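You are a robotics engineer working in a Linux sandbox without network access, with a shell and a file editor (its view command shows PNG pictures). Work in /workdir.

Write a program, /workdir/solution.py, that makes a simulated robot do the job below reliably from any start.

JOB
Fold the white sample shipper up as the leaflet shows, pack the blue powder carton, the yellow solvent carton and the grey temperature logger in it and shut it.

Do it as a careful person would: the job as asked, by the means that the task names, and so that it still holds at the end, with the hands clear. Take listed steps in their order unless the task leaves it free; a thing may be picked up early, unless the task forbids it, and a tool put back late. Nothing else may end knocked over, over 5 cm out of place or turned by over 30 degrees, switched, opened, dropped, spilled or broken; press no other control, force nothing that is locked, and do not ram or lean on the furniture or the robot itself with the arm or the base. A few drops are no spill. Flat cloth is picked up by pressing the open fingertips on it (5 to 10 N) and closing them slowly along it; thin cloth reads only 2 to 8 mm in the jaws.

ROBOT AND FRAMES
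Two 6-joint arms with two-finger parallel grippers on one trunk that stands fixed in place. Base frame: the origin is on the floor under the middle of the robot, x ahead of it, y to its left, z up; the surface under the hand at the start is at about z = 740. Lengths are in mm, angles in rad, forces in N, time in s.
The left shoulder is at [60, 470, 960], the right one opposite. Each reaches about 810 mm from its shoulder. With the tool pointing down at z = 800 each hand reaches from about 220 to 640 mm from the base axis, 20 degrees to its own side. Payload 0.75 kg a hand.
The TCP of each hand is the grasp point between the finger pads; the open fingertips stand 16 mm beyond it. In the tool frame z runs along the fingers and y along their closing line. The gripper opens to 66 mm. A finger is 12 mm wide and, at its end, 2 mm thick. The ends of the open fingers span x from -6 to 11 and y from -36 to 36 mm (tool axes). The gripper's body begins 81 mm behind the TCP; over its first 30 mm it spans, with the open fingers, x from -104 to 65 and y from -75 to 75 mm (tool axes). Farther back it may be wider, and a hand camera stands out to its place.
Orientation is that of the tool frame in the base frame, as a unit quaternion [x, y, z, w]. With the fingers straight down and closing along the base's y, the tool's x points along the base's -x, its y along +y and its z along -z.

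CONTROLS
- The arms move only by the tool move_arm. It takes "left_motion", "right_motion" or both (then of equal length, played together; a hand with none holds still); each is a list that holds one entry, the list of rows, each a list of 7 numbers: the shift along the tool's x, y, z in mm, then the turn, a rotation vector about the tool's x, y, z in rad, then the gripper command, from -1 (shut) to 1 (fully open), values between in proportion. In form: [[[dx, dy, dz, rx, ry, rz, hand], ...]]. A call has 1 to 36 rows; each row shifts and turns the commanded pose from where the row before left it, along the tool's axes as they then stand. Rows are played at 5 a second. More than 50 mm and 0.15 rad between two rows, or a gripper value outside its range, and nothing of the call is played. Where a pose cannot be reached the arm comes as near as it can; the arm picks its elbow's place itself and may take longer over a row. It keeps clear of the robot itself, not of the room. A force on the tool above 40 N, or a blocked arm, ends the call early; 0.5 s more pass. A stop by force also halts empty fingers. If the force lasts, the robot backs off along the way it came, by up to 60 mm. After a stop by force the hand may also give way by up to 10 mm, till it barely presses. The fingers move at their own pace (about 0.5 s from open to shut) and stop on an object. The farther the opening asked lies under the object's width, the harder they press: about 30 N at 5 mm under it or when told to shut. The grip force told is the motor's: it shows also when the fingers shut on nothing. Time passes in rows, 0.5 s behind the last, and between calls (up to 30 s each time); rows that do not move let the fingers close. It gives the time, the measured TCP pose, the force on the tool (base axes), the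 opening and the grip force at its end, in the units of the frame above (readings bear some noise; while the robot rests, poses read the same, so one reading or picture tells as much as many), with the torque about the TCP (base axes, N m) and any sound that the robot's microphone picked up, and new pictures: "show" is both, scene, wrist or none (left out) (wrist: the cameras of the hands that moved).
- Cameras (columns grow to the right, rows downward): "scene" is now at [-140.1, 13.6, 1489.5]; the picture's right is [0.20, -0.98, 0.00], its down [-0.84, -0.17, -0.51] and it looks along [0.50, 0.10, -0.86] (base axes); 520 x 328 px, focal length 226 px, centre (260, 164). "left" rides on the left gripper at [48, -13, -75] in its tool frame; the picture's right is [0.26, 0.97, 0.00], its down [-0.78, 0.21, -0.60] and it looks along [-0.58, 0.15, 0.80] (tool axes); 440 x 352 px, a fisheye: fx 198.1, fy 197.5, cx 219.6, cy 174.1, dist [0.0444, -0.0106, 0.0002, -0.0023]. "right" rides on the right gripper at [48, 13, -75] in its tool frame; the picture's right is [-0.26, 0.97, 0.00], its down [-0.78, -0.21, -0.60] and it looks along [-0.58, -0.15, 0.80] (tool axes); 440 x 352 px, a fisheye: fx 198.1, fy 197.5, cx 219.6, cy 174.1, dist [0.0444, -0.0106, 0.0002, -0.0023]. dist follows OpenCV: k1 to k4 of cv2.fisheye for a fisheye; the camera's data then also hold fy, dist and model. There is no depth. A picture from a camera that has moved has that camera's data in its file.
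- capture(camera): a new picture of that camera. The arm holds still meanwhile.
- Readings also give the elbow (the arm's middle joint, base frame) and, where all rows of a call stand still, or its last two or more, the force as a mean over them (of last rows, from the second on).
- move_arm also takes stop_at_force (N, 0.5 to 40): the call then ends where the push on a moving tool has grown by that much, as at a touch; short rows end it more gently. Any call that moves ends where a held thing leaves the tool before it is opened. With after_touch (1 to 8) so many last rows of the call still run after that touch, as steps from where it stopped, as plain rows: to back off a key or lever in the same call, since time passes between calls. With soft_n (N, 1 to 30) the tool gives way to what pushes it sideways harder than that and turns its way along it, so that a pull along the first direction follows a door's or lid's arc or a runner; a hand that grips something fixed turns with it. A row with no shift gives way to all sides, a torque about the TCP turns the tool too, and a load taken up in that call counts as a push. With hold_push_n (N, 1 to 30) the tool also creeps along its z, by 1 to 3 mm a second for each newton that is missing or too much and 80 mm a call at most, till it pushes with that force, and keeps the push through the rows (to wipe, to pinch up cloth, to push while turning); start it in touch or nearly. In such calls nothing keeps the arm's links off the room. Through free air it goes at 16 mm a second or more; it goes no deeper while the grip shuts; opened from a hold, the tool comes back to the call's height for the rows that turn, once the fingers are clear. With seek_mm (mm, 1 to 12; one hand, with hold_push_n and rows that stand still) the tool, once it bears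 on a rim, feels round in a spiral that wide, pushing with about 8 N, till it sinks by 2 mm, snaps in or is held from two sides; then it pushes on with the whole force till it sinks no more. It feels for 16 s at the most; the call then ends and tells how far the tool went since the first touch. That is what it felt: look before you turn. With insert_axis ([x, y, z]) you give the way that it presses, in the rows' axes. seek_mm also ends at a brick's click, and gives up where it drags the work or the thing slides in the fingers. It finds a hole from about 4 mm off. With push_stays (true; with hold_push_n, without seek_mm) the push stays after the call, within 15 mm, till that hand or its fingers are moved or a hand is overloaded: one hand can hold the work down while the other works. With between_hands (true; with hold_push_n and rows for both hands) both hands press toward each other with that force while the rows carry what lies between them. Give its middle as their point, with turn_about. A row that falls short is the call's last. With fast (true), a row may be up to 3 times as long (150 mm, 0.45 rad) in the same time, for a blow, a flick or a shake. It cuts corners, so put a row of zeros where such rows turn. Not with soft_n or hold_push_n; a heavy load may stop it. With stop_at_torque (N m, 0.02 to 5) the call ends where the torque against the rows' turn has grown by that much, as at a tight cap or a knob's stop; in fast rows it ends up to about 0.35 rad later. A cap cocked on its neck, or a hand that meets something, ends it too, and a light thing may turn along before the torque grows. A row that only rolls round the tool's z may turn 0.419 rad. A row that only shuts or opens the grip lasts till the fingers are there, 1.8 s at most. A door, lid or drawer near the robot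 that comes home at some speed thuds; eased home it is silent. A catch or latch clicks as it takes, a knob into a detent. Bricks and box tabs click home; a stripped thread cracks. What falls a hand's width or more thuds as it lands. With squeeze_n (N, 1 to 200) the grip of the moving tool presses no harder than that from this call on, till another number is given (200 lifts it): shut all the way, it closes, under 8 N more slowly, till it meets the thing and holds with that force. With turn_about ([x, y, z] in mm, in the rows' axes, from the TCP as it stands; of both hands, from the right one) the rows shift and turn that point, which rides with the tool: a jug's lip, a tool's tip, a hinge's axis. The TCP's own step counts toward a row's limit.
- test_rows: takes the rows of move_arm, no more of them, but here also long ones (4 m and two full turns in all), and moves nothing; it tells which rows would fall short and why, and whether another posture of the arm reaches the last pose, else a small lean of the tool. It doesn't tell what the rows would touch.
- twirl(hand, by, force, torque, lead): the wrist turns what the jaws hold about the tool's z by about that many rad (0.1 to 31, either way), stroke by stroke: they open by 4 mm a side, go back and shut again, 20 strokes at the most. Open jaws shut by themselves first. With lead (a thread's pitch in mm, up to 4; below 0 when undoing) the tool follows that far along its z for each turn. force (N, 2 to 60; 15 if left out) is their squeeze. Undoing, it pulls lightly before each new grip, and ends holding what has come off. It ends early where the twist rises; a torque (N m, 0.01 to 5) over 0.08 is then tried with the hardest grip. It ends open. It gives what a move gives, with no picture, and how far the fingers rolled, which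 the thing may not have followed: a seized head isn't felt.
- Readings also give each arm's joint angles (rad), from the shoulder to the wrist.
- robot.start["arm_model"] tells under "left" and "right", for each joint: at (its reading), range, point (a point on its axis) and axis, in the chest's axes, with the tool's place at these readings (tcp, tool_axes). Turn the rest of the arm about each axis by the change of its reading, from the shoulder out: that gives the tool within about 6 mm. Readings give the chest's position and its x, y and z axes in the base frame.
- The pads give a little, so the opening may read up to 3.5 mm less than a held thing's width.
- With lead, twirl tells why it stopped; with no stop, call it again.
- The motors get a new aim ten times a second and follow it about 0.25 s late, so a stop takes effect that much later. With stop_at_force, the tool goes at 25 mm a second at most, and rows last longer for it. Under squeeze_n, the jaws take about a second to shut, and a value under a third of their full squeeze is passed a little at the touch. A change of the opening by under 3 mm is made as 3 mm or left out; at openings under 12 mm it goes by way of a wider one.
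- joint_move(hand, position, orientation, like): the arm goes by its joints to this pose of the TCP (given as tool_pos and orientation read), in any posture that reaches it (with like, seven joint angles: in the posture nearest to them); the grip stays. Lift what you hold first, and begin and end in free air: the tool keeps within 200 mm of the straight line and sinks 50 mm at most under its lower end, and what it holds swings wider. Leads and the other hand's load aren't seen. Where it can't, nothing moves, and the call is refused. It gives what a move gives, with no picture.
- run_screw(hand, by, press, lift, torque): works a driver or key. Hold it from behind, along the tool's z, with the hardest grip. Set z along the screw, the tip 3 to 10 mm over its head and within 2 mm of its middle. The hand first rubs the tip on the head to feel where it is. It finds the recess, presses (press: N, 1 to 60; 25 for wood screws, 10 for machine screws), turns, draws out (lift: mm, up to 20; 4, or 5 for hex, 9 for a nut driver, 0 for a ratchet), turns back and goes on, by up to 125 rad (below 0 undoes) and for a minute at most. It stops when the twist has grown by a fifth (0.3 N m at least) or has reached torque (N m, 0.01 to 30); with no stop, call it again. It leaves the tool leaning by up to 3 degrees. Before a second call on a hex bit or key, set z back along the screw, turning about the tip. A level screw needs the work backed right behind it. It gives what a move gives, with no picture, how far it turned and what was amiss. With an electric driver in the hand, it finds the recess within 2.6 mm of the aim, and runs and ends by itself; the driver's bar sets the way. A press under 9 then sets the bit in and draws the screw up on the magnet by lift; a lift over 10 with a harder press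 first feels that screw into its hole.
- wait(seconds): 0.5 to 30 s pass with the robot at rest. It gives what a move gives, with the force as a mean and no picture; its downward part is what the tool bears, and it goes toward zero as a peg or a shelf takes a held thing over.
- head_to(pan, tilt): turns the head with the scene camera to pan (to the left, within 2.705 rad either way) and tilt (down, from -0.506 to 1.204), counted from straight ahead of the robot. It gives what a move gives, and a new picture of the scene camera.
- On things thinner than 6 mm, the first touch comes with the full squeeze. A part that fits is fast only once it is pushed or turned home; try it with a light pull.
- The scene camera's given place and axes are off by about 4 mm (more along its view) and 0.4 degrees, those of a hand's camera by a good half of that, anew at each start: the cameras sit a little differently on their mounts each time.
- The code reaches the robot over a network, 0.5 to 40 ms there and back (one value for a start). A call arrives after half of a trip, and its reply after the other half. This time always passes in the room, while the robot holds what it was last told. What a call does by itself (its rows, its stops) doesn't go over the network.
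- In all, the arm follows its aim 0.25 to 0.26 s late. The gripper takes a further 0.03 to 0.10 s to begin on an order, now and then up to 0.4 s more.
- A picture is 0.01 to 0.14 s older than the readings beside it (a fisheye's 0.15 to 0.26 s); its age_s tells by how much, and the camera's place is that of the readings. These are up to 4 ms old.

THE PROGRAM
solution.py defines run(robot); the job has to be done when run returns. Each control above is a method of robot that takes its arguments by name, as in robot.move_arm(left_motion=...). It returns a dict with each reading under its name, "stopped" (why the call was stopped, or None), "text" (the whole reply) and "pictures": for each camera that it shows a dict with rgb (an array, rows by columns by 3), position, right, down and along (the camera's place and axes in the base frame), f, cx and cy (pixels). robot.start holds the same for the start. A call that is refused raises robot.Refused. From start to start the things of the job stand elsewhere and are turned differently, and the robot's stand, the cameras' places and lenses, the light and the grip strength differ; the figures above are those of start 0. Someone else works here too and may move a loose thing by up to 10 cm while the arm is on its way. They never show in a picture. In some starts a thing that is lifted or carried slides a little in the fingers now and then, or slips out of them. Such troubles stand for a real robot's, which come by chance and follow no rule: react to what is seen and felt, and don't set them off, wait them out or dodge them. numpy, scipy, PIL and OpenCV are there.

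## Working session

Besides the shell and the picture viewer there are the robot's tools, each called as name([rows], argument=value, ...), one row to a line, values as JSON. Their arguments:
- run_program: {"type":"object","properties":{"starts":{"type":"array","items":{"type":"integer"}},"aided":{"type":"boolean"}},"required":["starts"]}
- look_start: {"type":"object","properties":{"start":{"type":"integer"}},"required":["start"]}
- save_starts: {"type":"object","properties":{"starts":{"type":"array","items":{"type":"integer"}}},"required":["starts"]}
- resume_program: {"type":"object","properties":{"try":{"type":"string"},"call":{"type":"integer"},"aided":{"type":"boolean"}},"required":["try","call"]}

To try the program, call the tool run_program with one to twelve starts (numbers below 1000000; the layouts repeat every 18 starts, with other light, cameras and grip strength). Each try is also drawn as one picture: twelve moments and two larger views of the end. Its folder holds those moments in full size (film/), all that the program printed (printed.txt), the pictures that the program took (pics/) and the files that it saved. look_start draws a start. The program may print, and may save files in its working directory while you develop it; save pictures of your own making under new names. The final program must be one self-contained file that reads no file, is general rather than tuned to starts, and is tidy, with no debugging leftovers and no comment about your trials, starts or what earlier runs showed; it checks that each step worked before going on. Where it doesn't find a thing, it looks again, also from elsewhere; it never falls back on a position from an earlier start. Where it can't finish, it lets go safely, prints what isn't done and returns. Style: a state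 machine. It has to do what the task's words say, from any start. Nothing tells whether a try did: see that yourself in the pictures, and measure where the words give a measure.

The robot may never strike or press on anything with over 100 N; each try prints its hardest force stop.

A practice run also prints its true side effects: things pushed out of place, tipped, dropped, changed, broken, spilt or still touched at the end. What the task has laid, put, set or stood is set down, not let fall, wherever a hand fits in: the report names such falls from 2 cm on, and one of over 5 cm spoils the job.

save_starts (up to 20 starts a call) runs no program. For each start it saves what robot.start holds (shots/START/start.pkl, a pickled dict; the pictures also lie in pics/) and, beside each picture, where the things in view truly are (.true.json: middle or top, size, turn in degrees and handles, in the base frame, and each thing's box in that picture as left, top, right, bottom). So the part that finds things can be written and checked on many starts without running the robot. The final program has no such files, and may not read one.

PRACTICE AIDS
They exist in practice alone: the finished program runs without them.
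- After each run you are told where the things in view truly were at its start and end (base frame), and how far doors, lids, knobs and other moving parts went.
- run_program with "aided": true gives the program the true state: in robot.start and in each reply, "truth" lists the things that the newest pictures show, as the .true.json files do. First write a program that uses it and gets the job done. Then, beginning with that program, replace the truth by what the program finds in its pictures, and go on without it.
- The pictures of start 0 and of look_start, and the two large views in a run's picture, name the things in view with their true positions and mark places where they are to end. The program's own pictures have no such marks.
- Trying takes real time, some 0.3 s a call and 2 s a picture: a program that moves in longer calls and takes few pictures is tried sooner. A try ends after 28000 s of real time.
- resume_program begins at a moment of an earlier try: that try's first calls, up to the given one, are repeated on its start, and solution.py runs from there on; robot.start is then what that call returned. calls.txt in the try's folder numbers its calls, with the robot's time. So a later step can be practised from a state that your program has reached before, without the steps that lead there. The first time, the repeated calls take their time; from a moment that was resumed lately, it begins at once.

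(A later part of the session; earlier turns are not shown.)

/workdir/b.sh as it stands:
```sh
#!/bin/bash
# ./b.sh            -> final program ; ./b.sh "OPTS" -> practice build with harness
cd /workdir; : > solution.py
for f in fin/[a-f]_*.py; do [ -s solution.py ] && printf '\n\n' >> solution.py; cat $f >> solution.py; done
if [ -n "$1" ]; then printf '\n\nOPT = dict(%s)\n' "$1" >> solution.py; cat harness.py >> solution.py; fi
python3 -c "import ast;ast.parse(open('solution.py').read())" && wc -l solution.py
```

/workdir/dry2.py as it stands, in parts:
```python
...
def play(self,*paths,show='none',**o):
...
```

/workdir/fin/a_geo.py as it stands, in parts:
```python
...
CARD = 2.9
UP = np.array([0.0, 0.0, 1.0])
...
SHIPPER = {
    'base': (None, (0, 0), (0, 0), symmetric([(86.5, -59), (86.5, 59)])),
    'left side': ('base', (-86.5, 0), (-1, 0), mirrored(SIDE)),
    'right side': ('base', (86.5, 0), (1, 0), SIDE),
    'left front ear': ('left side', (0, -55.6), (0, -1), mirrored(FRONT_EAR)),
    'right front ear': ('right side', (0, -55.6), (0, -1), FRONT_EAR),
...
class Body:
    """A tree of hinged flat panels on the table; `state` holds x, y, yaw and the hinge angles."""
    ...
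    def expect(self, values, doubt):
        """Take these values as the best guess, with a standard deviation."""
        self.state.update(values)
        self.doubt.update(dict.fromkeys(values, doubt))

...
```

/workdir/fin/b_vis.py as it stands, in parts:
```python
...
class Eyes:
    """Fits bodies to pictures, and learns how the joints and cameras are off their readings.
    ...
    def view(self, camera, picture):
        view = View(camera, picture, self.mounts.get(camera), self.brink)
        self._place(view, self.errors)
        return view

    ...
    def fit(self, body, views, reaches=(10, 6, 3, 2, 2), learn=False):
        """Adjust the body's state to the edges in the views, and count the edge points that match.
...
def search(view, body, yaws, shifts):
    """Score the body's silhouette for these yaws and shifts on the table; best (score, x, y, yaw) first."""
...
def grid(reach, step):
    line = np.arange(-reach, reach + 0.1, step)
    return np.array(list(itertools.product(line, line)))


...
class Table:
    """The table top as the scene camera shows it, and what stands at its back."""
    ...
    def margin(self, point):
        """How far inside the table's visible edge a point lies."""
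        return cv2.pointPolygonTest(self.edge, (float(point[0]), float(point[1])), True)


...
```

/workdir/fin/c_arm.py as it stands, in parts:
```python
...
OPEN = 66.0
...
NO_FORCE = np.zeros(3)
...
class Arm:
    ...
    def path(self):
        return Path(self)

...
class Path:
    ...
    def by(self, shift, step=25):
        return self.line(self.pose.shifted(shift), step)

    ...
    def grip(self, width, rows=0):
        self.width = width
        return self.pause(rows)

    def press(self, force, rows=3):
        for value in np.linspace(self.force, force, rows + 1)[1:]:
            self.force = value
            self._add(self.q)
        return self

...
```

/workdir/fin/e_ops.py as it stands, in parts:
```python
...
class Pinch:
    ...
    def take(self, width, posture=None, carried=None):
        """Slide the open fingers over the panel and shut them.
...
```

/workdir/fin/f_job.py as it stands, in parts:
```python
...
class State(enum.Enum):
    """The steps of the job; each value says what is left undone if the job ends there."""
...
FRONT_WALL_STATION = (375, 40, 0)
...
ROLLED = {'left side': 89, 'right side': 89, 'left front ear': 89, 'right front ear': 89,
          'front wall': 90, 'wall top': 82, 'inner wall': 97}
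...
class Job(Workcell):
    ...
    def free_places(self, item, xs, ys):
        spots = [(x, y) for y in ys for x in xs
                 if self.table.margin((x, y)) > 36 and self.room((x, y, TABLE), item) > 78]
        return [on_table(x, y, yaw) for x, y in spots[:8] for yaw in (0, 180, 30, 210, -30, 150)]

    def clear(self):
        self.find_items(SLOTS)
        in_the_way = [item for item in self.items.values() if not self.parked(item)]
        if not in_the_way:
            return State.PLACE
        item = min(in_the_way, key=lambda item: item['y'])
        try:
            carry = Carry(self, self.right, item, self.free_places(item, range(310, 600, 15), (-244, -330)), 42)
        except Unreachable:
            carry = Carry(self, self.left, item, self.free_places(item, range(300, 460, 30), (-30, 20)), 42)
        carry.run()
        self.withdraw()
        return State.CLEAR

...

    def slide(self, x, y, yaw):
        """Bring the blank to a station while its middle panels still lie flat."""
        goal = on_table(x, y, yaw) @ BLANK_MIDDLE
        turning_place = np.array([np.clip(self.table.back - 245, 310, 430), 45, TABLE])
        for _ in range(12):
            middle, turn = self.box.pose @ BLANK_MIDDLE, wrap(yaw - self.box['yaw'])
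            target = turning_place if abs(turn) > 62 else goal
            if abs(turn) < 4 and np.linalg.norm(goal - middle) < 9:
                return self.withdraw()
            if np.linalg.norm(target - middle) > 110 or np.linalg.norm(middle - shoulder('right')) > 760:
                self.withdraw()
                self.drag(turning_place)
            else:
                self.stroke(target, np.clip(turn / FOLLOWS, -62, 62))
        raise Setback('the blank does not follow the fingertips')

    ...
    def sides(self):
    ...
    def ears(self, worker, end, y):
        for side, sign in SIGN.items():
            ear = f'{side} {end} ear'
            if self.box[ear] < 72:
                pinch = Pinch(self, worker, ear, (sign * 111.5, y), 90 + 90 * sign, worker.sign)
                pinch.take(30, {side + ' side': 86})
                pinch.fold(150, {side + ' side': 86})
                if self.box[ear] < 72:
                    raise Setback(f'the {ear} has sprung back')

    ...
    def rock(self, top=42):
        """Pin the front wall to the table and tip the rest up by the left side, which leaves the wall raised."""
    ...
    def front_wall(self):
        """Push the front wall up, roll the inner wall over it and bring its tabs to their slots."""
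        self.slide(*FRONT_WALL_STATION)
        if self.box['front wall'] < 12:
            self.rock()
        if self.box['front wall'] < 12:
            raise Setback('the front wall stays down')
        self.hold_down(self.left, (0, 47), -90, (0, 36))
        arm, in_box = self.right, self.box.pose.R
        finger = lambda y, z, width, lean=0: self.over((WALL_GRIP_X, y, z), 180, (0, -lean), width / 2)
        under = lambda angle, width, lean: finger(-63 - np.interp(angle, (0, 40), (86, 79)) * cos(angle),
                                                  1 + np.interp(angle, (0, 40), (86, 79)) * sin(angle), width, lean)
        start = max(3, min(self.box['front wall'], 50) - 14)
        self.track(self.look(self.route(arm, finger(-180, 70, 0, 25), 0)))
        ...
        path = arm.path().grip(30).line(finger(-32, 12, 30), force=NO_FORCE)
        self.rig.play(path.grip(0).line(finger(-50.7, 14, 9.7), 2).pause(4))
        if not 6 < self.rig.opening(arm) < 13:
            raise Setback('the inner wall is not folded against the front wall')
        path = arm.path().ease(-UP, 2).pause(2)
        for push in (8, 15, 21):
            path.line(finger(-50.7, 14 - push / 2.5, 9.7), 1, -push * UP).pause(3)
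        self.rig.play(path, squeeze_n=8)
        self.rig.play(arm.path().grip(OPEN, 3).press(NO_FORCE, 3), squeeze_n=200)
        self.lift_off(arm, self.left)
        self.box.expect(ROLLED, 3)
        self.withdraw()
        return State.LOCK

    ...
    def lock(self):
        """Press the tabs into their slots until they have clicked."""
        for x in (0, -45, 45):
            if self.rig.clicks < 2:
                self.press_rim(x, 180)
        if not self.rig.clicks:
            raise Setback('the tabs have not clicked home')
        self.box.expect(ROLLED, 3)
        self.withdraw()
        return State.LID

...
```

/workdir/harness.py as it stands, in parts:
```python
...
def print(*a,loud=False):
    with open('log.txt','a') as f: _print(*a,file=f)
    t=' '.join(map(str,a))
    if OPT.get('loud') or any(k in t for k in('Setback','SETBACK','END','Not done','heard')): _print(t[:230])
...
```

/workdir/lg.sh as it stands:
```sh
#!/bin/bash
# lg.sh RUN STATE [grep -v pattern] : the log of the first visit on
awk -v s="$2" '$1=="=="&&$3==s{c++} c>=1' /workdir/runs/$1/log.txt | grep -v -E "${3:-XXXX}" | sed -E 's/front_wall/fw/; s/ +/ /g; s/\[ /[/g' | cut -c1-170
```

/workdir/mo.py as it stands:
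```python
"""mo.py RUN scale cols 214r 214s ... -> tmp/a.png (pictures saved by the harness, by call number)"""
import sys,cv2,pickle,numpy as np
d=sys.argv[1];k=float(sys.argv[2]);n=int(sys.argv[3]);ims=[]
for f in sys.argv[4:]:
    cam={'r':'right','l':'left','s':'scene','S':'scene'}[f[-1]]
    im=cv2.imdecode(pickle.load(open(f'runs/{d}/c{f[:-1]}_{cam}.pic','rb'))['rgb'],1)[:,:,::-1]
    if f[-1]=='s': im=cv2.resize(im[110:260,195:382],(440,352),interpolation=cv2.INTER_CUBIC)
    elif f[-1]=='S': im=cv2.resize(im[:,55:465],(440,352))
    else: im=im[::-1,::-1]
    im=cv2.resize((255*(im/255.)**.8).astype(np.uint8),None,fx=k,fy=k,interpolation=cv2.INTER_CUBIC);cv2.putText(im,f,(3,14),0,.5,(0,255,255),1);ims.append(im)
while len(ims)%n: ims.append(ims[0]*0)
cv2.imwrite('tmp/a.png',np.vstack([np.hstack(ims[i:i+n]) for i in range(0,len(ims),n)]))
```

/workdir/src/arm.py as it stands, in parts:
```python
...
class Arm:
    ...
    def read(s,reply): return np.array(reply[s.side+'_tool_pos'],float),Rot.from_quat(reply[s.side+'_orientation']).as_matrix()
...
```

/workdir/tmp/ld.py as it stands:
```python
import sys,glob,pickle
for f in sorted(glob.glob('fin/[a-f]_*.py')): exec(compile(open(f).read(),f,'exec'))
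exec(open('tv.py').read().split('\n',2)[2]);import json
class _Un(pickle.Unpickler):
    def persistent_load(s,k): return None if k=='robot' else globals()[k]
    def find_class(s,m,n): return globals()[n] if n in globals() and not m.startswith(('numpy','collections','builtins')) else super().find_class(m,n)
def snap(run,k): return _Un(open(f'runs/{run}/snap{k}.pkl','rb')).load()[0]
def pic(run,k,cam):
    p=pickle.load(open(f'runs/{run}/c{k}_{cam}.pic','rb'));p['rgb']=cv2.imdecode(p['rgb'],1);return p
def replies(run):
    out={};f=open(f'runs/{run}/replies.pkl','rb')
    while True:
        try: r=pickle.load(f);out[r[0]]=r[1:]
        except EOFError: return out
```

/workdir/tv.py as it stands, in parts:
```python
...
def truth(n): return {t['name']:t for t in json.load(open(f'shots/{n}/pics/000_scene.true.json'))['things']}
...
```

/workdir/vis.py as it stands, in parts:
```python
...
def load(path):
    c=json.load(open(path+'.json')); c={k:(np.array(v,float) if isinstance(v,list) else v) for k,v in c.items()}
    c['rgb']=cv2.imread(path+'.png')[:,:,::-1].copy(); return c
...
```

```bash
cd /workdir && cat > tmp/q1.py <<'E'
exec(open('tmp/ld.py').read())
import glob
print(sorted(glob.glob('runs/045_start3/snap*')))
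J=snap('045_start3',12) if glob.glob('runs/045_start3/snap12.pkl') else None
k=sorted(int(f.split('snap')[1][:-4]) for f in glob.glob('runs/045_start3/snap*'))[-1]
J=snap('045_start3',k)
print(J.table.edge[:,0].tolist(),J.table.front,J.table.back)
it=J.items['blue carton'];print(it.state)
G=J.free_places(it,range(310,600,15),(-244,-330));print([g.p[:2].tolist() for g in G[::6]])
E
python3 tmp/q1.py; python3 mo.py 045_start3 1.2 1 13S 2>&1 | tail -1
```

```text
['runs/045_start3/snap0.pkl', 'runs/045_start3/snap12.pkl', 'runs/045_start3/snap18.pkl', 'runs/045_start3/snap24.pkl', 'runs/045_start3/snap3.pkl', 'runs/045_start3/snap30.pkl']
[[956.0, 756.0], [252.0, 756.0], [252.0, 596.0], [260.0, -272.0], [296.0, -276.0], [876.0, -276.0], [956.0, -272.0]] 252.0 672.0
{'x': 357.1848363901933, 'y': -205.41062330944837, 'yaw': 81.0}
[]
```

```bash
cd /workdir && cat t7.py | head -30; ls shots | tr '\n' ' '
```

```text
exec(open('tv.py').read())
_m=match_item
def match_item(v,it,r):
    s=_m(v,it,r);teal=v.from_above(v.table);LOG.append(f"{s:.2f}*{teal[footprint(v,it,28)&~footprint(v,it,16)].mean():.2f}");return s
for n in map(int,sys.argv[1:]):
    st=pickle.load(open(f'shots/{n}/start.pkl','rb'));T=truth(n);e=Eyes(st);v=e.view('scene',st['pictures']['scene'])
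    b=Body('s',SHIPPER,CARD);b.expect({'x':420,'y':200,'yaw':0},200)
    f=search(v,b,np.arange(-180,181,5),grid(260,6));b.expect(dict(zip(('x','y','yaw'),f[0][1:])),6);e.fit(b,[v])
    t=Table(v,b);o=[];oth=[b];c0=T.get('white sample shipper',{'centre':[0,0],'yaw':0})
    for k,tn in {'blue carton':'blue powder carton','yellow carton':'yellow solvent carton','logger':'grey temperature logger'}.items():
        LOG=[];it=make_item(k);ok=find_item(v,it,t,oth);c=T.get(tn)
        if ok: oth.append(it)
        o.append(f"{k[:1]} "+('-' if not ok else f"{it['x']-c['centre'][0]:.0f},{it['y']-c['centre'][1]:.0f},{wrap(it['yaw']-c['yaw'],180):.0f}" if c else '??')+' '+' '.join(LOG))
    print(n,f"{b['x']-c0['centre'][0]:.0f} {b['y']-c0['centre'][1]:.0f} {wrap(b['yaw']-c0['yaw']):.0f}",*o,sep=' | ')
0 1 10 11 12 13 14 15 16 17 2 3 4 5 6 7 8 9 
```

save_starts(starts=[21,39,57,75,93,18,19,20,22,23,24,25,26,27,28,29,30,31,32,33])

```text
shots/21: start.pkl, pics/000_scene.true.json, pics/000_right.true.json, pics/000_left.true.json
shots/39: start.pkl, pics/000_scene.true.json, pics/000_right.true.json, pics/000_left.true.json
shots/57: start.pkl, pics/000_scene.true.json, pics/000_right.true.json, pics/000_left.true.json
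shots/75: start.pkl, pics/000_scene.true.json, pics/000_right.true.json, pics/000_left.true.json
shots/93: start.pkl, pics/000_scene.true.json, pics/000_right.true.json, pics/000_left.true.json
shots/18: start.pkl, pics/000_scene.true.json, pics/000_right.true.json, pics/000_left.true.json
shots/19: start.pkl, pics/000_scene.true.json, pics/000_right.true.json, pics/000_left.true.json
shots/20: start.pkl, pics/000_scene.true.json, pics/000_right.true.json, pics/000_left.true.json
shots/22: start.pkl, pics/000_scene.true.json, pics/000_right.true.json, pics/000_left.true.json
shots/23: start.pkl, pics/000_scene.true.json, pics/000_right.true.json, pics/000_left.true.json
shots/24: start.pkl, pics/000_scene.true.json, pics/000_right.true.json, pics/000_left.true.json
shots/25: start.pkl, pics/000_scene.true.json, pics/000_right.true.json, pics/000_left.true.json
shots/26: start.pkl, pics/000_scene.true.json, pics/000_right.true.json, pics/000_left.true.json
shots/27: start.pkl, pics/000_scene.true.json, pics/000_right.true.json, pics/000_left.true.json
shots/28: start.pkl, pics/000_scene.true.json, pics/000_right.true.json, pics/000_left.true.json
shots/29: start.pkl, pics/000_scene.true.json, pics/000_right.true.json, pics/000_left.true.json
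shots/30: start.pkl, pics/000_scene.true.json, pics/000_right.true.json, pics/000_left.true.json
shots/31: start.pkl, pics/000_scene.true.json, pics/000_right.true.json, pics/000_left.true.json
shots/32: start.pkl, pics/000_scene.true.json, pics/000_right.true.json, pics/000_left.true.json
shots/33: start.pkl, pics/000_scene.true.json, pics/000_right.true.json, pics/000_left.true.json
```

```bash
cd /workdir; cat > tmp/q2.py <<'E'
exec(open('tmp/ld.py').read())
for n in sorted(map(int,[d.split('/')[1] for d in glob.glob('shots/*')]),key=lambda n:(n%18,n)):
    st=pickle.load(open(f'shots/{n}/start.pkl','rb'));T=truth(n);e=Eyes(st);v=e.view('scene',st['pictures']['scene'])
    b=Body('s',SHIPPER,CARD);b.expect({'x':420,'y':200,'yaw':0},200)
    f=search(v,b,np.arange(-180,181,5),grid(260,6));b.expect(dict(zip(('x','y','yaw'),f[0][1:])),6);e.fit(b,[v])
    t=Table(v,b);c=T.get('white sample shipper',{'centre':[0,0],'yaw':0})
    ends=[max([y for y in range(-200,-600,-4) if t.margin((x,y))<0],default=-999) for x in (350,500)]
    print(n%18,n,f"{c['centre'][0]:.0f} {c['centre'][1]:.0f} {c['yaw']:.0f} f{t.front:.0f} b{t.back:.0f} e{ends[0]},{ends[1]}",end=' | ')
E
python3 tmp/q2.py
```

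```text
0 0 362 279 6 f212 b632 e-336,-336 | 0 18 362 279 6 f192 b612 e-336,-340 | 1 1 424 244 60 f212 b600 e-284,-288 | 1 19 424 244 60 f216 b596 e-284,-288 | 2 2 431 125 -23 f220 b640 e-444,-444 | 2 20 431 125 -23 f216 b636 e-440,-440 | 3 3 472 174 70 f252 b672 e-280,-280 | 3 21 472 174 70 f252 b672 e-288,-288 | 3 39 472 174 70 f264 b684 e-288,-288 | 3 57 472 174 70 f256 b676 e-288,-292 | 3 75 472 174 70 f248 b668 e-292,-292 | 3 93 472 174 70 f256 b676 e-288,-288 | 4 4 317 333 -79 f192 b608 e-288,-292 | 4 22 317 333 -79 f204 b596 e-284,-284 | 5 5 397 237 -69 f204 b624 e-336,-336 | 5 23 397 237 -69 f200 b620 e-332,-332 | 6 6 484 194 -25 f220 b640 e-348,-348 | 6 24 484 194 -25 f208 b628 e-344,-344 | 7 7 450 166 -3 f248 b668 e-388,-388 | 7 25 450 166 -3 f252 b672 e-384,-384 | 8 8 338 344 42 f196 b588 e-288,-288 | 8 26 338 344 42 f204 b596 e-284,-284 | 9 9 388 269 -94 f216 b636 e-296,-296 | 9 27 388 269 -94 f212 b632 e-292,-296 | 10 10 465 260 -13 f304 b688 e-336,-336 | 10 28 465 260 -13 f280 b664 e-328,-328 | 11 11 456 329 -158 f188 b608 e-284,-284 | 11 29 456 329 -158 f188 b608 e-288,-288 | 12 12 515 213 120 f244 b664 e-336,-336 | 12 30 515 214 120 f248 b668 e-344,-344 | 13 13 561 250 0 f304 b724 e-340,-340 | 13 31 561 250 0 f300 b720 e-344,-344 | 14 14 549 216 0 f244 b664 e-380,-380 | 14 32 549 216 0 f264 b684 e-384,-384 | 15 15 254 307 24 f196 b608 e-296,-296 | 15 33 254 307 24 f192 b600 e-292,-292 | 16 16 462 234 -13 f300 b692 e-384,-388 | 17 17 320 231 -84 f200 b620 e-388,-388 | 
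```

```bash
cd /workdir && ./lg.sh 045_start12 FRONT_WALL 'hold_down|SETBACK|Setback' | head -24; grep -h "sides.work\b" runs/045_start{1,10,11,12,4}/log.txt | grep -o -E " [LR]S[0-9]+\([-+0-9]+\)" | tr -d '\n'; echo; grep -h "front_wall.rock" runs/045_start{1,10,11,12,4}/log.txt | grep -o -E " FW[0-9]+\([-+0-9]+\)" | tr -d '\n'
```

```text
== 187 FRONT_WALL t=534 real=442
190 rock.take 182-0 at 376 33 0 err -0 3 -0 
196 fw.rock 205-1 203-1 202-1 at 377 26 -1 err -0 4 1 FW18(+1)
199 fw 256-0 at 379 24 -1 err -1 2 1 
209 recover.find_box 118-64 at 377 36 -1 err -2 2 1 RS88(-6) RFE90(-2) FW90(-72) WT74(-74) IW105(-105) LS89(-4) LFE90(-4)
214 recover.inspect 340-116 438-0 423-0 422-0 at 377 36 -1 err -0 4 1 WT74(-18) IW105(-46) LFE90(-4)
214 recover.inspect 476-0 459-0 474-0 450-0 at 377 36 -1 err -1 4 1 WT74(-20) IW105(-46) LFE90(-4)
214 recover.inspect 457-0 at 377 36 -1 err -1 4 1 WT74(-19) IW105(-45) LFE90(-4)
== 214 FRONT_WALL t=621 real=503
217 fw 224-0 at 378 34 -1 err -0 4 1 WT74(-22) IW105(-46) LFE90(-4)
227 recover.find_box 189-0 at 378 33 -1 err -1 3 0 RFE90(-4) WT74(-22) IW105(-46) LFE90(-4)
232 recover.inspect 454-0 456-0 459-0 457-0 at 378 33 -1 err -1 4 0 RFE90(-5) WT74(-24) IW105(-59) LFE90(-4)
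232 recover.inspect 459-0 459-0 459-0 458-0 at 378 33 -1 err -1 4 0 RFE90(-5) WT74(-23) IW105(-61) LFE90(-4)
232 recover.inspect 459-0 at 378 33 -1 err -1 4 0 RFE90(-6) WT74(-22) IW105(-62) LFE90(-4)
== 232 FRONT_WALL t=682 real=544
235 fw 239-0 at 380 31 -1 err -1 3 0 RFE90(-7) WT74(-23) IW105(-63) LFE90(-4)
245 recover.find_box 214-0 at 380 31 -1 err -0 3 0 RFE90(-7) WT75(-25) IW104(-62) LFE90(-4)
250 recover.inspect 481-0 483-0 477-0 485-0 at 380 31 -1 err -0 4 0 RFE90(-7) WT75(-20) IW104(-64) LFE90(-4)
250 recover.inspect 479-0 479-0 480-0 478-0 at 380 31 -1 err -0 4 0 RFE90(-8) WT75(-20) IW104(-65) LFE90(-4)
250 recover.inspect 480-0 at 380 31 -1 err 0 4 0 RFE90(-8) WT75(-19) IW104(-65) LFE90(-4)
== 250 FRONT_WALL t=742 real=590
253 fw 239-0 at 382 29 -1 err -1 4 0 RFE90(-8) WT75(-21) IW104(-65) LFE90(-4)
a move ended early: stopped in row 1 (right hand): the force on the tool passed its limit at 40 N (the readings are from after the stop); the commanded pose is now the me
halted
 LS34(-2) LS87(-1) RS29(-2) RS83(-0) LS32(-2) LS86(-1) RS31(-2) RS83(-0) LS28(-1) LS87(-1) RS37(-3) RS83(-1) LS31(-2) LS85(-1) RS11(-1) RS48(-1) RS82(-1) LS35(-2) LS87(-2) RS40(+0) RS83(+1)
 FW20(+1) FW20(-0) FW19(-0) FW18(+1) FW19(+0)
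```

```bash
cd /workdir
python3 - <<'E'
p='fin/f_job.py';s=open(p).read()
s=s.replace('''        self.rig.play(arm.path().grip(OPEN, 3).press(NO_FORCE, 3), squeeze_n=200)
''','''        self.rig.play(arm.path().press(NO_FORCE, 4))
        self.rig.play(arm.path().grip(16, 2).by(8 * UP, 4).grip(OPEN, 3), squeeze_n=200)
''')
s=s.replace('''        self.slide(*FRONT_WALL_STATION)
        if self.box['front wall'] < 12:
            self.rock()
''','''        if self.rig.clicks or self.box['front wall'] > 72:
            self.box.expect(ROLLED, 3)
            return State.LOCK
        self.slide(*FRONT_WALL_STATION, slack=1 if self.box['front wall'] < 12 else 3)
        if self.box['front wall'] < 12:
            self.rock()
''')
s=s.replace("def slide(self, x, y, yaw):","def slide(self, x, y, yaw, slack=1):").replace("if abs(turn) < 4 and np.linalg.norm(goal - middle) < 9:","if abs(turn) < 4 * slack and np.linalg.norm(goal - middle) < 9 * slack:")
s=s.replace('''        """Press the tabs into their slots until they have clicked."""
''','''        """Press the tabs into their slots until they have clicked."""
        if self.box['front wall'] < 72:
            return State.FRONT_WALL
''')
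s=s.replace("pinch.take(30, {side + ' side': 86})","pinch.take(30, {side + ' side': 86, ear: max(0, self.box[ear])})")
s=s.replace("self.table.margin((x, y)) > 36","self.table.margin((x, y)) > 29").replace("(-244, -330)","(-244, -234, -330)")
open(p,'w').write(s)
E
python3 dry2.py 590 1 q; ./b.sh "setbacks=3"
```

```text
lid.fold 38 {'lbox': 9}
shut 105 {'lbox': -11}
shut.lift_off 10 {'lbox': -10}
rows 1743
2019 solution.py
```

run_program(starts=[3,4,10,12,13,8], aided=true)

```text
start 3: the program ran to its end; ended at 1071 s after 345 calls; force stops 0; side effects: none; picture: runs/047_start3/film.png
truly, at the start (base frame, mm): white sample shipper middle [472.0, 174.0, 741.0], turned 70.0 degrees; blue powder carton middle [359.0, -209.0, 755.0], turned 82.0 degrees; white sample shipper inside top [470.0, 175.0, 743.0], turned 70.0 degrees; yellow solvent carton middle [327.0, -8.0, 755.0], turned -170.0 degrees; grey temperature logger middle [524.0, -60.0, 749.0], turned -137.0 degrees; white sample shipper left lid wing middle [289.0, 136.0, 741.0], turned to 0.0 degrees (shut 90.0, open 0.0); white sample shipper left back ear middle [360.0, 100.0, 741.0], turned to 0.0 degrees (shut 90.0, open 0.0); white sample shipper lid middle [325.0, 227.0, 741.0], turned to -0.0 degrees (shut 90.0, open 0.0); white sample shipper back wall middle [396.0, 201.0, 741.0], turned to -0.0 degrees (shut 90.0, open 0.0); white sample shipper lid flap middle [258.0, 251.0, 741.0], turned to 0.0 degrees (shut 90.0, open 0.0); white sample shipper left side middle [436.0, 72.0, 741.0], turned to 0.0 degrees (shut 90.0, open 0.0); white sample shipper right lid wing middle [355.0, 320.0, 741.0], turned to 0.0 degrees (shut 90.0, open 0.0); white sample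 shipper right back ear middle [433.0, 303.0, 741.0], turned to 0.0 degrees (shut 90.0, open 0.0); white sample shipper left front ear middle [514.0, 45.0, 741.0], turned to -0.0 degrees (shut 90.0, open 0.0); white sample shipper front wall middle [548.0, 147.0, 741.0], turned to -0.0 degrees (shut 90.0, open 0.0); white sample shipper right side middle [508.0, 276.0, 741.0], turned to 0.0 degrees (shut 90.0, open 0.0)
truly, at the end (base frame, mm): white sample shipper middle [377.0, -115.0, 741.0], turned 22.0 degrees; blue powder carton middle [330.0, -125.0, 758.0], turned 113.0 degrees; white sample shipper inside top [377.0, -113.0, 743.0], turned 22.0 degrees; yellow solvent carton middle [371.0, -105.0, 758.0], turned 113.0 degrees; grey temperature logger middle [419.0, -83.0, 752.0], turned 118.0 degrees; white sample shipper wall top middle [399.0, -166.0, 785.0], turned to 85.4 degrees (shut 90.0, open 0.0); white sample shipper front wall middle [400.0, -169.0, 763.0], turned to 89.3 degrees (shut 90.0, open 0.0); white sample shipper left side middle [297.0, -148.0, 763.0], turned to 88.8 degrees (shut 90.0, open 0.0); white sample shipper inner wall middle [397.0, -163.0, 764.0], turned to 93.6 degrees (shut 90.0, open 0.0); white sample shipper left lid wing middle [267.0, -68.0, 832.0], turned to 81.8 degrees (shut 90.0, open 0.0); white sample shipper left back ear middle [298.0, -87.0, 763.0], turned to 88.8 degrees (shut 90.0, open 0.0); white sample shipper lid flap middle [341.0, -25.0, 887.0], turned to 74.8 degrees (shut 90.0, open 0.0)
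truly, parts that move: white sample shipper left lid wing turns from 90 (shut) to 0 (open) degrees: 0 at the start, 0 to 149.3 on the way, 81.8 at the end; white sample shipper left back ear turns from 90 (shut) to 0 (open) degrees: 0 at the start, -27.9 to 150.4 on the way, 88.8 at the end; white sample shipper lid turns from 90 (shut) to 0 (open) degrees: -0 at the start, -0.2 to 62.1 on the way, 30 at the end; white sample shipper back wall turns from 90 (shut) to 0 (open) degrees: -0 at the start, -1 to 91.1 on the way, 47.4 at the end; white sample shipper lid flap turns from 90 (shut) to 0 (open) degrees: 0 at the start, -12.5 to 145.5 on the way, 74.8 at the end; white sample shipper left side turns from 90 (shut) to 0 (open) degrees: 0 at the start, 0 to 146.1 on the way, 88.8 at the end; white sample shipper right lid wing turns from 90 (shut) to 0 (open) degrees: 0 at the start, 0 to 151.2 on the way, 88.6 at the end; white sample shipper right back ear turns from 90 (shut) to 0 (open) degrees: 0 at the start, -11.3 to 151 on the way, 89.2 at the end
168 lock.press_rim heard: click, click
239 SETBACK [('check', 1858), ('inspect', 1084), ('track', 1064)]
Setback while checking the shipper: the shipper is not as it was expected.
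303 SETBACK [('shut', 1835), ('line', 874), ('to', 863), ('solve', 800)]
Setback while shutting the lid: the left arm does not reach [322.   9. 838.].
Setback while shutting the lid: the shipper is not to be seen.
Setback while shutting the lid: the shipper is not to be seen.
Setback while shutting the lid: the shipper is not to be seen.
Setback while shutting the lid: the shipper is not to be seen.
Setback while shutting the lid: the shipper is not to be seen.
Setback while shutting the lid: the shipper is not to be seen.
Setback while shutting the lid: the shipper is not to be seen.
Not done: shutting the lid and all that follows.
END t=1072 real=657 at 377 -115 22 err -35 63 0 RW89(+1) FL75(-4) RBE89(-1) LID30(-32) LS89(+2) LBE89(+0) LFE90(-9) BW47(+49) RS89(+0) LW82(+7) RFE90(-1) FW89(+0) WT85(-4) IW94(+2)

start 4: the program ran to its end; ended at 833 s after 250 calls; force stops 0; side effects: none; picture: runs/047_start4/film.png
truly, at the start (base frame, mm): white sample shipper middle [317.0, 333.0, 741.0], turned -79.0 degrees; blue powder carton middle [449.0, 137.0, 755.0], turned -51.0 degrees; white sample shipper inside top [318.0, 333.0, 743.0], turned -79.0 degrees; yellow solvent carton middle [315.0, 126.0, 755.0], turned -42.0 degrees; grey temperature logger middle [314.0, -95.0, 749.0], turned 121.0 degrees; white sample shipper back wall middle [396.0, 348.0, 741.0], turned to -0.0 degrees (shut 90.0, open 0.0); white sample shipper left back ear middle [375.0, 454.0, 741.0], turned to 0.0 degrees (shut 90.0, open 0.0); white sample shipper lid middle [470.0, 362.0, 741.0], turned to -0.0 degrees (shut 90.0, open 0.0); white sample shipper left lid wing middle [454.0, 459.0, 741.0], turned to 0.0 degrees (shut 90.0, open 0.0); white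 sample shipper left side middle [296.0, 439.0, 741.0], turned to 0.0 degrees (shut 90.0, open 0.0); white sample shipper lid flap middle [540.0, 376.0, 741.0], turned to 0.0 degrees (shut 90.0, open 0.0); white sample shipper right back ear middle [416.0, 242.0, 741.0], turned to 0.0 degrees (shut 90.0, open 0.0); white sample shipper right lid wing middle [491.0, 267.0, 741.0], turned to 0.0 degrees (shut 90.0, open 0.0); white sample shipper right front ear middle [256.0, 211.0, 741.0], turned to -0.0 degrees (shut 90.0, open 0.0); white sample shipper right side middle [337.0, 227.0, 741.0], turned to 0.0 degrees (shut 90.0, open 0.0); white sample shipper front wall middle [237.0, 318.0, 741.0], turned to -0.0 degrees (shut 90.0, open 0.0)
truly, at the end (base frame, mm): white sample shipper inside top [383.0, -27.0, 743.0], turned 1.0 degrees; white sample shipper wall top middle [384.0, -85.0, 784.0], turned to 92.4 degrees (shut 90.0, open 0.0); white sample shipper front wall middle [384.0, -88.0, 763.0], turned to 89.3 degrees (shut 90.0, open 0.0); white sample shipper inner wall middle [384.0, -81.0, 763.0], turned to 86.7 degrees (shut 90.0, open 0.0); white sample shipper lid flap middle [384.0, -77.0, 764.0], turned to 84.9 degrees (shut 90.0, open 0.0)
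truly, parts that move: white sample shipper back wall turns from 90 (shut) to 0 (open) degrees: -0 at the start, -1.6 to 90.6 on the way, 87.2 at the end; white sample shipper left back ear turns from 90 (shut) to 0 (open) degrees: 0 at the start, -27.6 to 149.7 on the way, 89.3 at the end; white sample shipper lid turns from 90 (shut) to 0 (open) degrees: -0 at the start, -0.3 to 94.5 on the way, 94.5 at the end; white sample shipper left lid wing turns from 90 (shut) to 0 (open) degrees: 0 at the start, 0 to 150.1 on the way, 87.4 at the end; white sample shipper left side turns from 90 (shut) to 0 (open) degrees: 0 at the start, 0 to 145.9 on the way, 89.4 at the end; white sample shipper lid flap turns from 90 (shut) to 0 (open) degrees: 0 at the start, -11.9 to 100.1 on the way, 84.9 at the end; white sample shipper right back ear turns from 90 (shut) to 0 (open) degrees: 0 at the start, -16.7 to 150.6 on the way, 89.3 at the end; white sample shipper right lid wing turns from 90 (shut) to 0 (open) degrees: 0 at the start, -0.5 to 150.8 on the way, 87.6 at the end
169 front_wall heard: click, click
215 SETBACK [('pack', 1802), ('run', 1403)]
Setback while packing the items: the yellow carton is not where it was.
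END t=833 real=542 at 383 -29 1 err 1 -3 -1 LS89(+4) LFE90(-9) LBE89(-2) FW89(-2) BW87(-1) WT92(-6) LW87(-1) IW87(+9) LID94(-0) RFE90(-8) RS89(+3) FL85(-26) RW88(+0) RBE89(-0)

start 10: the program ran to its end; ended at 929 s after 283 calls; force stops 0; side effects: none; picture: runs/047_start10/film.png
truly, at the start (base frame, mm): white sample shipper middle [465.0, 260.0, 741.0], turned -13.0 degrees; blue powder carton middle [433.0, -108.0, 755.0], turned -106.0 degrees; white sample shipper inside top [466.0, 262.0, 743.0], turned -13.0 degrees; yellow solvent carton middle [514.0, -34.0, 755.0], turned -171.0 degrees; grey temperature logger middle [383.0, 52.0, 749.0], turned 150.0 degrees; white sample shipper left side middle [360.0, 284.0, 741.0], turned to 0.0 degrees (shut 90.0, open 0.0); white sample shipper left front ear middle [342.0, 204.0, 741.0], turned to -0.0 degrees (shut 90.0, open 0.0); white sample shipper left back ear middle [378.0, 363.0, 741.0], turned to 0.0 degrees (shut 90.0, open 0.0); white sample shipper inner wall middle [436.0, 134.0, 741.0], turned to 0.0 degrees (shut 90.0, open 0.0); white sample shipper front wall middle [447.0, 182.0, 741.0], turned to -0.0 degrees (shut 90.0, open 0.0); white sample shipper back wall middle [483.0, 339.0, 741.0], turned to -0.0 degrees (shut 90.0, open 0.0); white sample shipper wall top middle [442.0, 157.0, 741.0], turned to -0.0 degrees (shut 90.0, open 0.0); white sample shipper left lid wing middle [406.0, 437.0, 741.0], turned to 0.0 degrees (shut 90.0, open 0.0); white sample shipper lid middle [500.0, 413.0, 741.0], turned to -0.0 degrees (shut 90.0, open 0.0); white sample shipper right side middle [571.0, 236.0, 741.0], turned to 0.0 degrees (shut 90.0, open 0.0);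 white sample shipper right front ear middle [552.0, 156.0, 741.0], turned to -0.0 degrees (shut 90.0, open 0.0)
truly, at the end (base frame, mm): white sample shipper middle [378.0, -112.0, 741.0], turned 17.0 degrees; blue powder carton middle [327.0, -121.0, 758.0], turned -72.0 degrees; white sample shipper inside top [377.0, -110.0, 743.0], turned 17.0 degrees; yellow solvent carton middle [368.0, -102.0, 758.0], turned 106.0 degrees; grey temperature logger middle [422.0, -89.0, 752.0], turned -68.0 degrees; white sample shipper wall top middle [394.0, -165.0, 785.0], turned to 89.5 degrees (shut 90.0, open 0.0); white sample shipper front wall middle [395.0, -169.0, 763.0], turned to 89.3 degrees (shut 90.0, open 0.0); white sample shipper inner wall middle [393.0, -162.0, 763.0], turned to 89.5 degrees (shut 90.0, open 0.0); white sample shipper left side middle [295.0, -137.0, 763.0], turned to 89.1 degrees (shut 90.0, open 0.0); white sample shipper left lid wing middle [270.0, -50.0, 831.0], turned to 76.3 degrees (shut 90.0, open 0.0); white sample shipper left back ear middle [302.0, -76.0, 763.0], turned to 88.6 degrees (shut 90.0, open 0.0)
truly, parts that move: white sample shipper left side turns from 90 (shut) to 0 (open) degrees: 0 at the start, 0 to 144.2 on the way, 89.1 at the end; white sample shipper left front ear turns from 90 (shut) to 0 (open) degrees: -0 at the start, -22.8 to 149 on the way, 89.5 at the end; white sample shipper left back ear turns from 90 (shut) to 0 (open) degrees: 0 at the start, -22.8 to 149.8 on the way, 88.6 at the end; white sample shipper inner wall turns from 90 (shut) to 0 (open) degrees: 0 at the start, 0 to 108.3 on the way, 89.5 at the end; white sample shipper front wall turns from 90 (shut) to 0 (open) degrees: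 -0 at the start, -2.3 to 90.9 on the way, 89.3 at the end; white sample shipper back wall turns from 90 (shut) to 0 (open) degrees: -0 at the start, -4.4 to 91.4 on the way, 29.4 at the end; white sample shipper wall top turns from 90 (shut) to 0 (open) degrees: -0 at the start, -0.5 to 97.6 on the way, 89.5 at the end; white sample shipper left lid wing turns from 90 (shut) to 0 (open) degrees: 0 at the start, 0 to 151 on the way, 76.3 at the end
168 front_wall heard: click, click
208 SETBACK [('pack', 1802), ('run', 1403)]
Setback while packing the items: the blue carton is not where it was.
END t=929 real=590 at 378 -112 17 err -13 40 -3 LW76(+12) LBE89(+0) LS89(+0) IW90(+8) LID22(+60) BW29(+65) FL79(-81) WT90(-6) LFE90(-8) FW89(-1) RFE90(-3) RW87(+1) RBE89(+0) RS89(-3)

start 12: the program ran to its end; ended at 776 s after 255 calls; force stops 1, the hardest at 40 N; side effects: shipper front is still touched; shipper inner is still touched; shipper left dust is still touched; picture: runs/047_start12/film.png
truly, at the start (base frame, mm): white sample shipper middle [515.0, 213.0, 741.0], turned 120.0 degrees; blue powder carton middle [406.0, -81.0, 755.0], turned 157.0 degrees; white sample shipper inside top [513.0, 213.0, 743.0], turned 120.0 degrees; yellow solvent carton middle [518.0, -163.0, 755.0], turned -64.0 degrees; grey temperature logger middle [541.0, -23.0, 749.0], turned -116.0 degrees; white sample shipper right back ear middle [392.0, 267.0, 741.0], turned to 0.0 degrees (shut 90.0, open 0.0); white sample shipper right lid wing middle [329.0, 218.0, 741.0], turned to 0.0 degrees (shut 90.0, open 0.0); white sample shipper back wall middle [445.0, 173.0, 741.0], turned to -0.0 degrees (shut 90.0, open 0.0); white sample shipper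 right side middle [461.0, 307.0, 741.0], turned to 0.0 degrees (shut 90.0, open 0.0); white sample shipper lid middle [380.0, 135.0, 741.0], turned to -0.0 degrees (shut 90.0, open 0.0); white sample shipper lid flap middle [318.0, 99.0, 741.0], turned to 0.0 degrees (shut 90.0, open 0.0); white sample shipper right front ear middle [532.0, 348.0, 741.0], turned to -0.0 degrees (shut 90.0, open 0.0); white sample shipper front wall middle [585.0, 254.0, 741.0], turned to -0.0 degrees (shut 90.0, open 0.0); white sample shipper left back ear middle [500.0, 80.0, 741.0], turned to 0.0 degrees (shut 90.0, open 0.0); white sample shipper left lid wing middle [426.0, 49.0, 741.0], turned to 0.0 degrees (shut 90.0, open 0.0); white sample shipper wall top middle [606.0, 266.0, 741.0], turned to -0.0 degrees (shut 90.0, open 0.0)
truly, at the end (base frame, mm): white sample shipper middle [387.0, 13.0, 742.0], turned -41.0 degrees; blue powder carton middle [401.0, -248.0, 755.0], turned 179.0 degrees; white sample shipper inside top [388.0, 14.0, 744.0], turned -41.0 degrees; yellow solvent carton middle [312.0, -246.0, 755.0], turned 0.0 degrees; grey temperature logger middle [493.0, -252.0, 749.0], turned -30.0 degrees; white sample shipper wall top middle [350.0, -29.0, 785.0], turned to 82.0 degrees (shut 90.0, open 0.0); white sample shipper inner wall middle [352.0, -27.0, 764.0], turned to 98.6 degrees (shut 90.0, open 0.0); white sample shipper front wall middle [348.0, -32.0, 763.0], turned to 90.5 degrees (shut 90.0, open 0.0); white sample shipper left lid wing middle [367.0, 123.0, 843.0], turned to 68.7 degrees (shut 90.0, open 0.0); white sample shipper left front ear middle [305.0, 10.0, 764.0], turned to 90.0 degrees (shut 90.0, open 0.0); white sample shipper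 right side middle [452.0, -45.0, 764.0], turned to 88.8 degrees (shut 90.0, open 0.0); white sample shipper lid middle [442.0, 75.0, 838.0], turned to 4.1 degrees (shut 90.0, open 0.0); white sample shipper lid flap middle [443.0, 76.0, 904.0], turned to 46.1 degrees (shut 90.0, open 0.0); white sample shipper left side middle [322.0, 70.0, 764.0], turned to 88.8 degrees (shut 90.0, open 0.0); white sample shipper left back ear middle [377.0, 96.0, 765.0], turned to 88.4 degrees (shut 90.0, open 0.0); white sample shipper back wall middle [430.0, 62.0, 764.0], turned to 72.6 degrees (shut 90.0, open 0.0)
truly, parts that move: white sample shipper right back ear turns from 90 (shut) to 0 (open) degrees: 0 at the start, -10.4 to 150.1 on the way, 88.5 at the end; white sample shipper right lid wing turns from 90 (shut) to 0 (open) degrees: 0 at the start, 0 to 151.2 on the way, 87.6 at the end; white sample shipper back wall turns from 90 (shut) to 0 (open) degrees: -0 at the start, -2.4 to 81.4 on the way, 72.6 at the end; white sample shipper right side turns from 90 (shut) to 0 (open) degrees: 0 at the start, 0 to 139.4 on the way, 88.8 at the end; white sample shipper lid turns from 90 (shut) to 0 (open) degrees: -0 at the start, -0.4 to 8.8 on the way, 4.1 at the end; white sample shipper lid flap turns from 90 (shut) to 0 (open) degrees: 0 at the start, -14.3 to 96.4 on the way, 46.1 at the end; white sample shipper right front ear turns from 90 (shut) to 0 (open) degrees: -0 at the start, -10.4 to 151.4 on the way, 89.6 at the end; white sample shipper front wall turns from 90 (shut) to 0 (open) degrees: -0 at the start, -1.9 to 90.6 on the way, 90.5 at the end
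65 SETBACK [('place', 1581), ('slide', 1574), ('stroke', 1554), ('play', 986)]
Setback while bringing the blank between the hands: a move ended early: stopped in row 3 (left hand): the force on the tool passed its limit at 40 N (the readings are from after the stop); the commanded pose is now the measured on
191 front_wall heard: click, click
219 SETBACK [('tucks', 1772), ('fold', 1345), ('play', 986)]
Setback while folding the wings and the flap: a move ended early: left hand out of reach, approached as far as the arm can: row 21 (row 21: the arm would meet the other arm; short by 4.0 mm and 0.105 rad).
237 SETBACK [('tucks', 1772), ('fold', 1345), ('play', 986)]
Setback while folding the wings and the flap: a move ended early: left hand out of reach, approached as far as the arm can: row 24 (row 24: the arm would meet the other arm; short by 4.0 mm and 0.105 rad).
255 SETBACK [('tucks', 1772), ('fold', 1345), ('play', 986)]
END t=776 real=538 at 387 13 -41 z742 tilt1 err -3 2 1 RBE88(-2) RS89(-0) RW88(-0) RFE90(-4) FL46(-39) LW69(-1) LID4(+35) BW73(-58) LBE88(-1) FW90(-1) WT82(+5) IW99(-5) LS89(+0) LFE90(-9)

start 13: the program ran to its end; ended at 851 s after 268 calls; force stops 0; side effects: none; picture: runs/047_start13/film.png
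truly, at the start (base frame, mm): white sample shipper middle [561.0, 250.0, 741.0], turned 0.0 degrees; blue powder carton middle [521.0, -51.0, 755.0], turned 76.0 degrees; white sample shipper inside top [561.0, 252.0, 743.0], turned 0.0 degrees; yellow solvent carton middle [375.0, 153.0, 755.0], turned -8.0 degrees; grey temperature logger middle [401.0, -36.0, 749.0], turned -91.0 degrees; white sample shipper left back ear middle [453.0, 331.0, 741.0], turned to 0.0 degrees (shut 90.0, open 0.0); white sample shipper left side middle [453.0, 251.0, 741.0], turned to 0.0 degrees (shut 90.0, open 0.0); white sample shipper left lid wing middle [464.0, 410.0, 741.0], turned to 0.0 degrees (shut 90.0, open 0.0); white sample shipper back wall middle [561.0, 331.0, 741.0], turned to -0.0 degrees (shut 90.0, open 0.0); white sample shipper left front ear middle [452.0, 168.0, 741.0], turned to -0.0 degrees (shut 90.0, open 0.0); white sample shipper lid middle [562.0, 407.0, 741.0], turned to -0.0 degrees (shut 90.0, open 0.0); white sample shipper lid flap middle [562.0, 478.0, 741.0], turned to 0.0 degrees (shut 90.0, open 0.0); white sample shipper front wall middle [560.0, 170.0, 741.0], turned to -0.0 degrees (shut 90.0, open 0.0); white sample shipper wall top middle [560.0, 145.0, 741.0], turned to -0.0 degrees (shut 90.0, open 0.0); white sample shipper inner wall middle [560.0, 120.0, 741.0], turned to 0.0 degrees (shut 90.0, open 0.0); white sample shipper right back ear middle [669.0, 330.0, 741.0], turned to 0.0 degrees (shut 90.0, open 0.0)
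truly, at the end (base frame, mm): white sample shipper middle [382.0, -39.0, 741.0], turned -1.0 degrees; white sample shipper inside top [382.0, -38.0, 743.0], turned -1.0 degrees; white sample shipper wall top middle [382.0, -95.0, 785.0], turned to 90.4 degrees (shut 90.0, open 0.0); white sample shipper front wall middle [382.0, -99.0, 763.0], turned to 89.3 degrees (shut 90.0, open 0.0); white sample shipper inner wall middle [382.0, -92.0, 763.0], turned to 88.6 degrees (shut 90.0, open 0.0); white sample shipper lid flap middle [382.0, -87.0, 768.0], turned to 86.7 degrees (shut 90.0, open 0.0)
truly, parts that move: white sample shipper left back ear turns from 90 (shut) to 0 (open) degrees: 0 at the start, -26.9 to 148.1 on the way, 89.3 at the end; white sample shipper left side turns from 90 (shut) to 0 (open) degrees: 0 at the start, 0 to 145.7 on the way, 89.2 at the end; white sample shipper left lid wing turns from 90 (shut) to 0 (open) degrees: 0 at the start, 0 to 148.1 on the way, 87.6 at the end; white sample shipper back wall turns from 90 (shut) to 0 (open) degrees: -0 at the start, -2.2 to 90.6 on the way, 87 at the end; white sample shipper left front ear turns from 90 (shut) to 0 (open) degrees: -0 at the start, -26.9 to 150.2 on the way, 89.6 at the end; white sample shipper lid turns from 90 (shut) to 0 (open) degrees: -0 at the start, -5 to 92.6 on the way, 92.6 at the end; white sample shipper lid flap turns from 90 (shut) to 0 (open) degrees: 0 at the start, -14.9 to 111 on the way, 86.7 at the end; white sample shipper front wall turns from 90 (shut) to 0 (open) degrees: -0 at the start, -1 to 90.1 on the way, 89.3 at the end
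195 front_wall heard: click, click
END t=852 real=538 at 382 -39 -1 err 2 2 1 LW88(-1) LBE89(-2) LS89(+4) FL87(-27) LID93(+1) LFE90(-8) BW87(-1) IW89(+8) WT90(-8) FW89(-2) RW88(+2) RBE89(-1) RS89(+2) RFE90(-8)

start 8: the program ran to its end; ended at 880 s after 283 calls; force stops 0; side effects: none; picture: runs/047_start8/film.png
truly, at the start (base frame, mm): white sample shipper middle [338.0, 344.0, 741.0], turned 42.0 degrees; blue powder carton middle [236.0, 134.0, 755.0], turned 11.0 degrees; white sample shipper inside top [337.0, 345.0, 743.0], turned 42.0 degrees; yellow solvent carton middle [296.0, -88.0, 755.0], turned 3.0 degrees; grey temperature logger middle [388.0, -77.0, 749.0], turned 83.0 degrees; white sample shipper right side middle [419.0, 416.0, 741.0], turned to 0.0 degrees (shut 90.0, open 0.0); white sample shipper front wall middle [391.0, 283.0, 741.0], turned to -0.0 degrees (shut 90.0, open 0.0); white sample shipper left front ear middle [312.0, 210.0, 741.0], turned to -0.0 degrees (shut 90.0, open 0.0); white sample shipper back wall middle [284.0, 404.0, 741.0], turned to -0.0 degrees (shut 90.0, open 0.0); white sample shipper right front ear middle [473.0, 354.0, 741.0], turned to -0.0 degrees (shut 90.0, open 0.0); white sample shipper wall top middle [408.0, 265.0, 741.0], turned to -0.0 degrees (shut 90.0, open 0.0); white sample shipper right back ear middle [365.0, 475.0, 741.0], turned to 0.0 degrees (shut 90.0, open 0.0); white sample shipper inner wall middle [424.0, 247.0, 741.0], turned to 0.0 degrees (shut 90.0, open 0.0); white sample shipper left side middle [257.0, 272.0, 741.0], turned to 0.0 degrees (shut 90.0, open 0.0); white sample shipper lid middle [234.0, 461.0, 741.0], turned to -0.0 degrees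 (shut 90.0, open 0.0); white sample shipper left back ear middle [204.0, 332.0, 741.0], turned to 0.0 degrees (shut 90.0, open 0.0)
truly, at the end (base frame, mm): white sample shipper inside top [377.0, -35.0, 743.0], turned -1.0 degrees; white sample shipper wall top middle [376.0, -93.0, 785.0], turned to 82.3 degrees (shut 90.0, open 0.0); white sample shipper front wall middle [376.0, -96.0, 763.0], turned to 89.4 degrees (shut 90.0, open 0.0); white sample shipper inner wall middle [376.0, -89.0, 764.0], turned to 96.6 degrees (shut 90.0, open 0.0); white sample shipper lid flap middle [376.0, -85.0, 765.0], turned to 85.5 degrees (shut 90.0, open 0.0)
truly, parts that move: white sample shipper right side turns from 90 (shut) to 0 (open) degrees: 0 at the start, 0 to 140 on the way, 89.3 at the end; white sample shipper front wall turns from 90 (shut) to 0 (open) degrees: -0 at the start, -1.7 to 90 on the way, 89.4 at the end; white sample shipper left front ear turns from 90 (shut) to 0 (open) degrees: -0 at the start, -27.9 to 150.3 on the way, 89.5 at the end; white sample shipper back wall turns from 90 (shut) to 0 (open) degrees: -0 at the start, -1.1 to 90.6 on the way, 87.1 at the end; white sample shipper right front ear turns from 90 (shut) to 0 (open) degrees: -0 at the start, -11.8 to 151 on the way, 89.6 at the end; white sample shipper wall top turns from 90 (shut) to 0 (open) degrees: -0 at the start, -0.6 to 90.3 on the way, 82.3 at the end; white sample shipper right back ear turns from 90 (shut) to 0 (open) degrees: 0 at the start, -11.8 to 151.2 on the way, 89.5 at the end; white sample shipper inner wall turns from 90 (shut) to 0 (open) degrees: 0 at the start, 0 to 109.7 on the way, 96.6 at the end
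204 lock.press_rim heard: click, click
248 SETBACK [('pack', 1802), ('run', 1403)]
Setback while packing the items: the yellow carton is not where it was.
END t=880 real=557 at 377 -37 -1 err -2 -0 -0 BW87(-4) LID94(+3) RW87(-1) RBE90(-1) FL86(-25) RS89(+2) LW88(+1) LBE90(-1) LS89(+4) FW89(+1) LFE90(-8) RFE90(-7) WT82(+6) IW97(+0)
```

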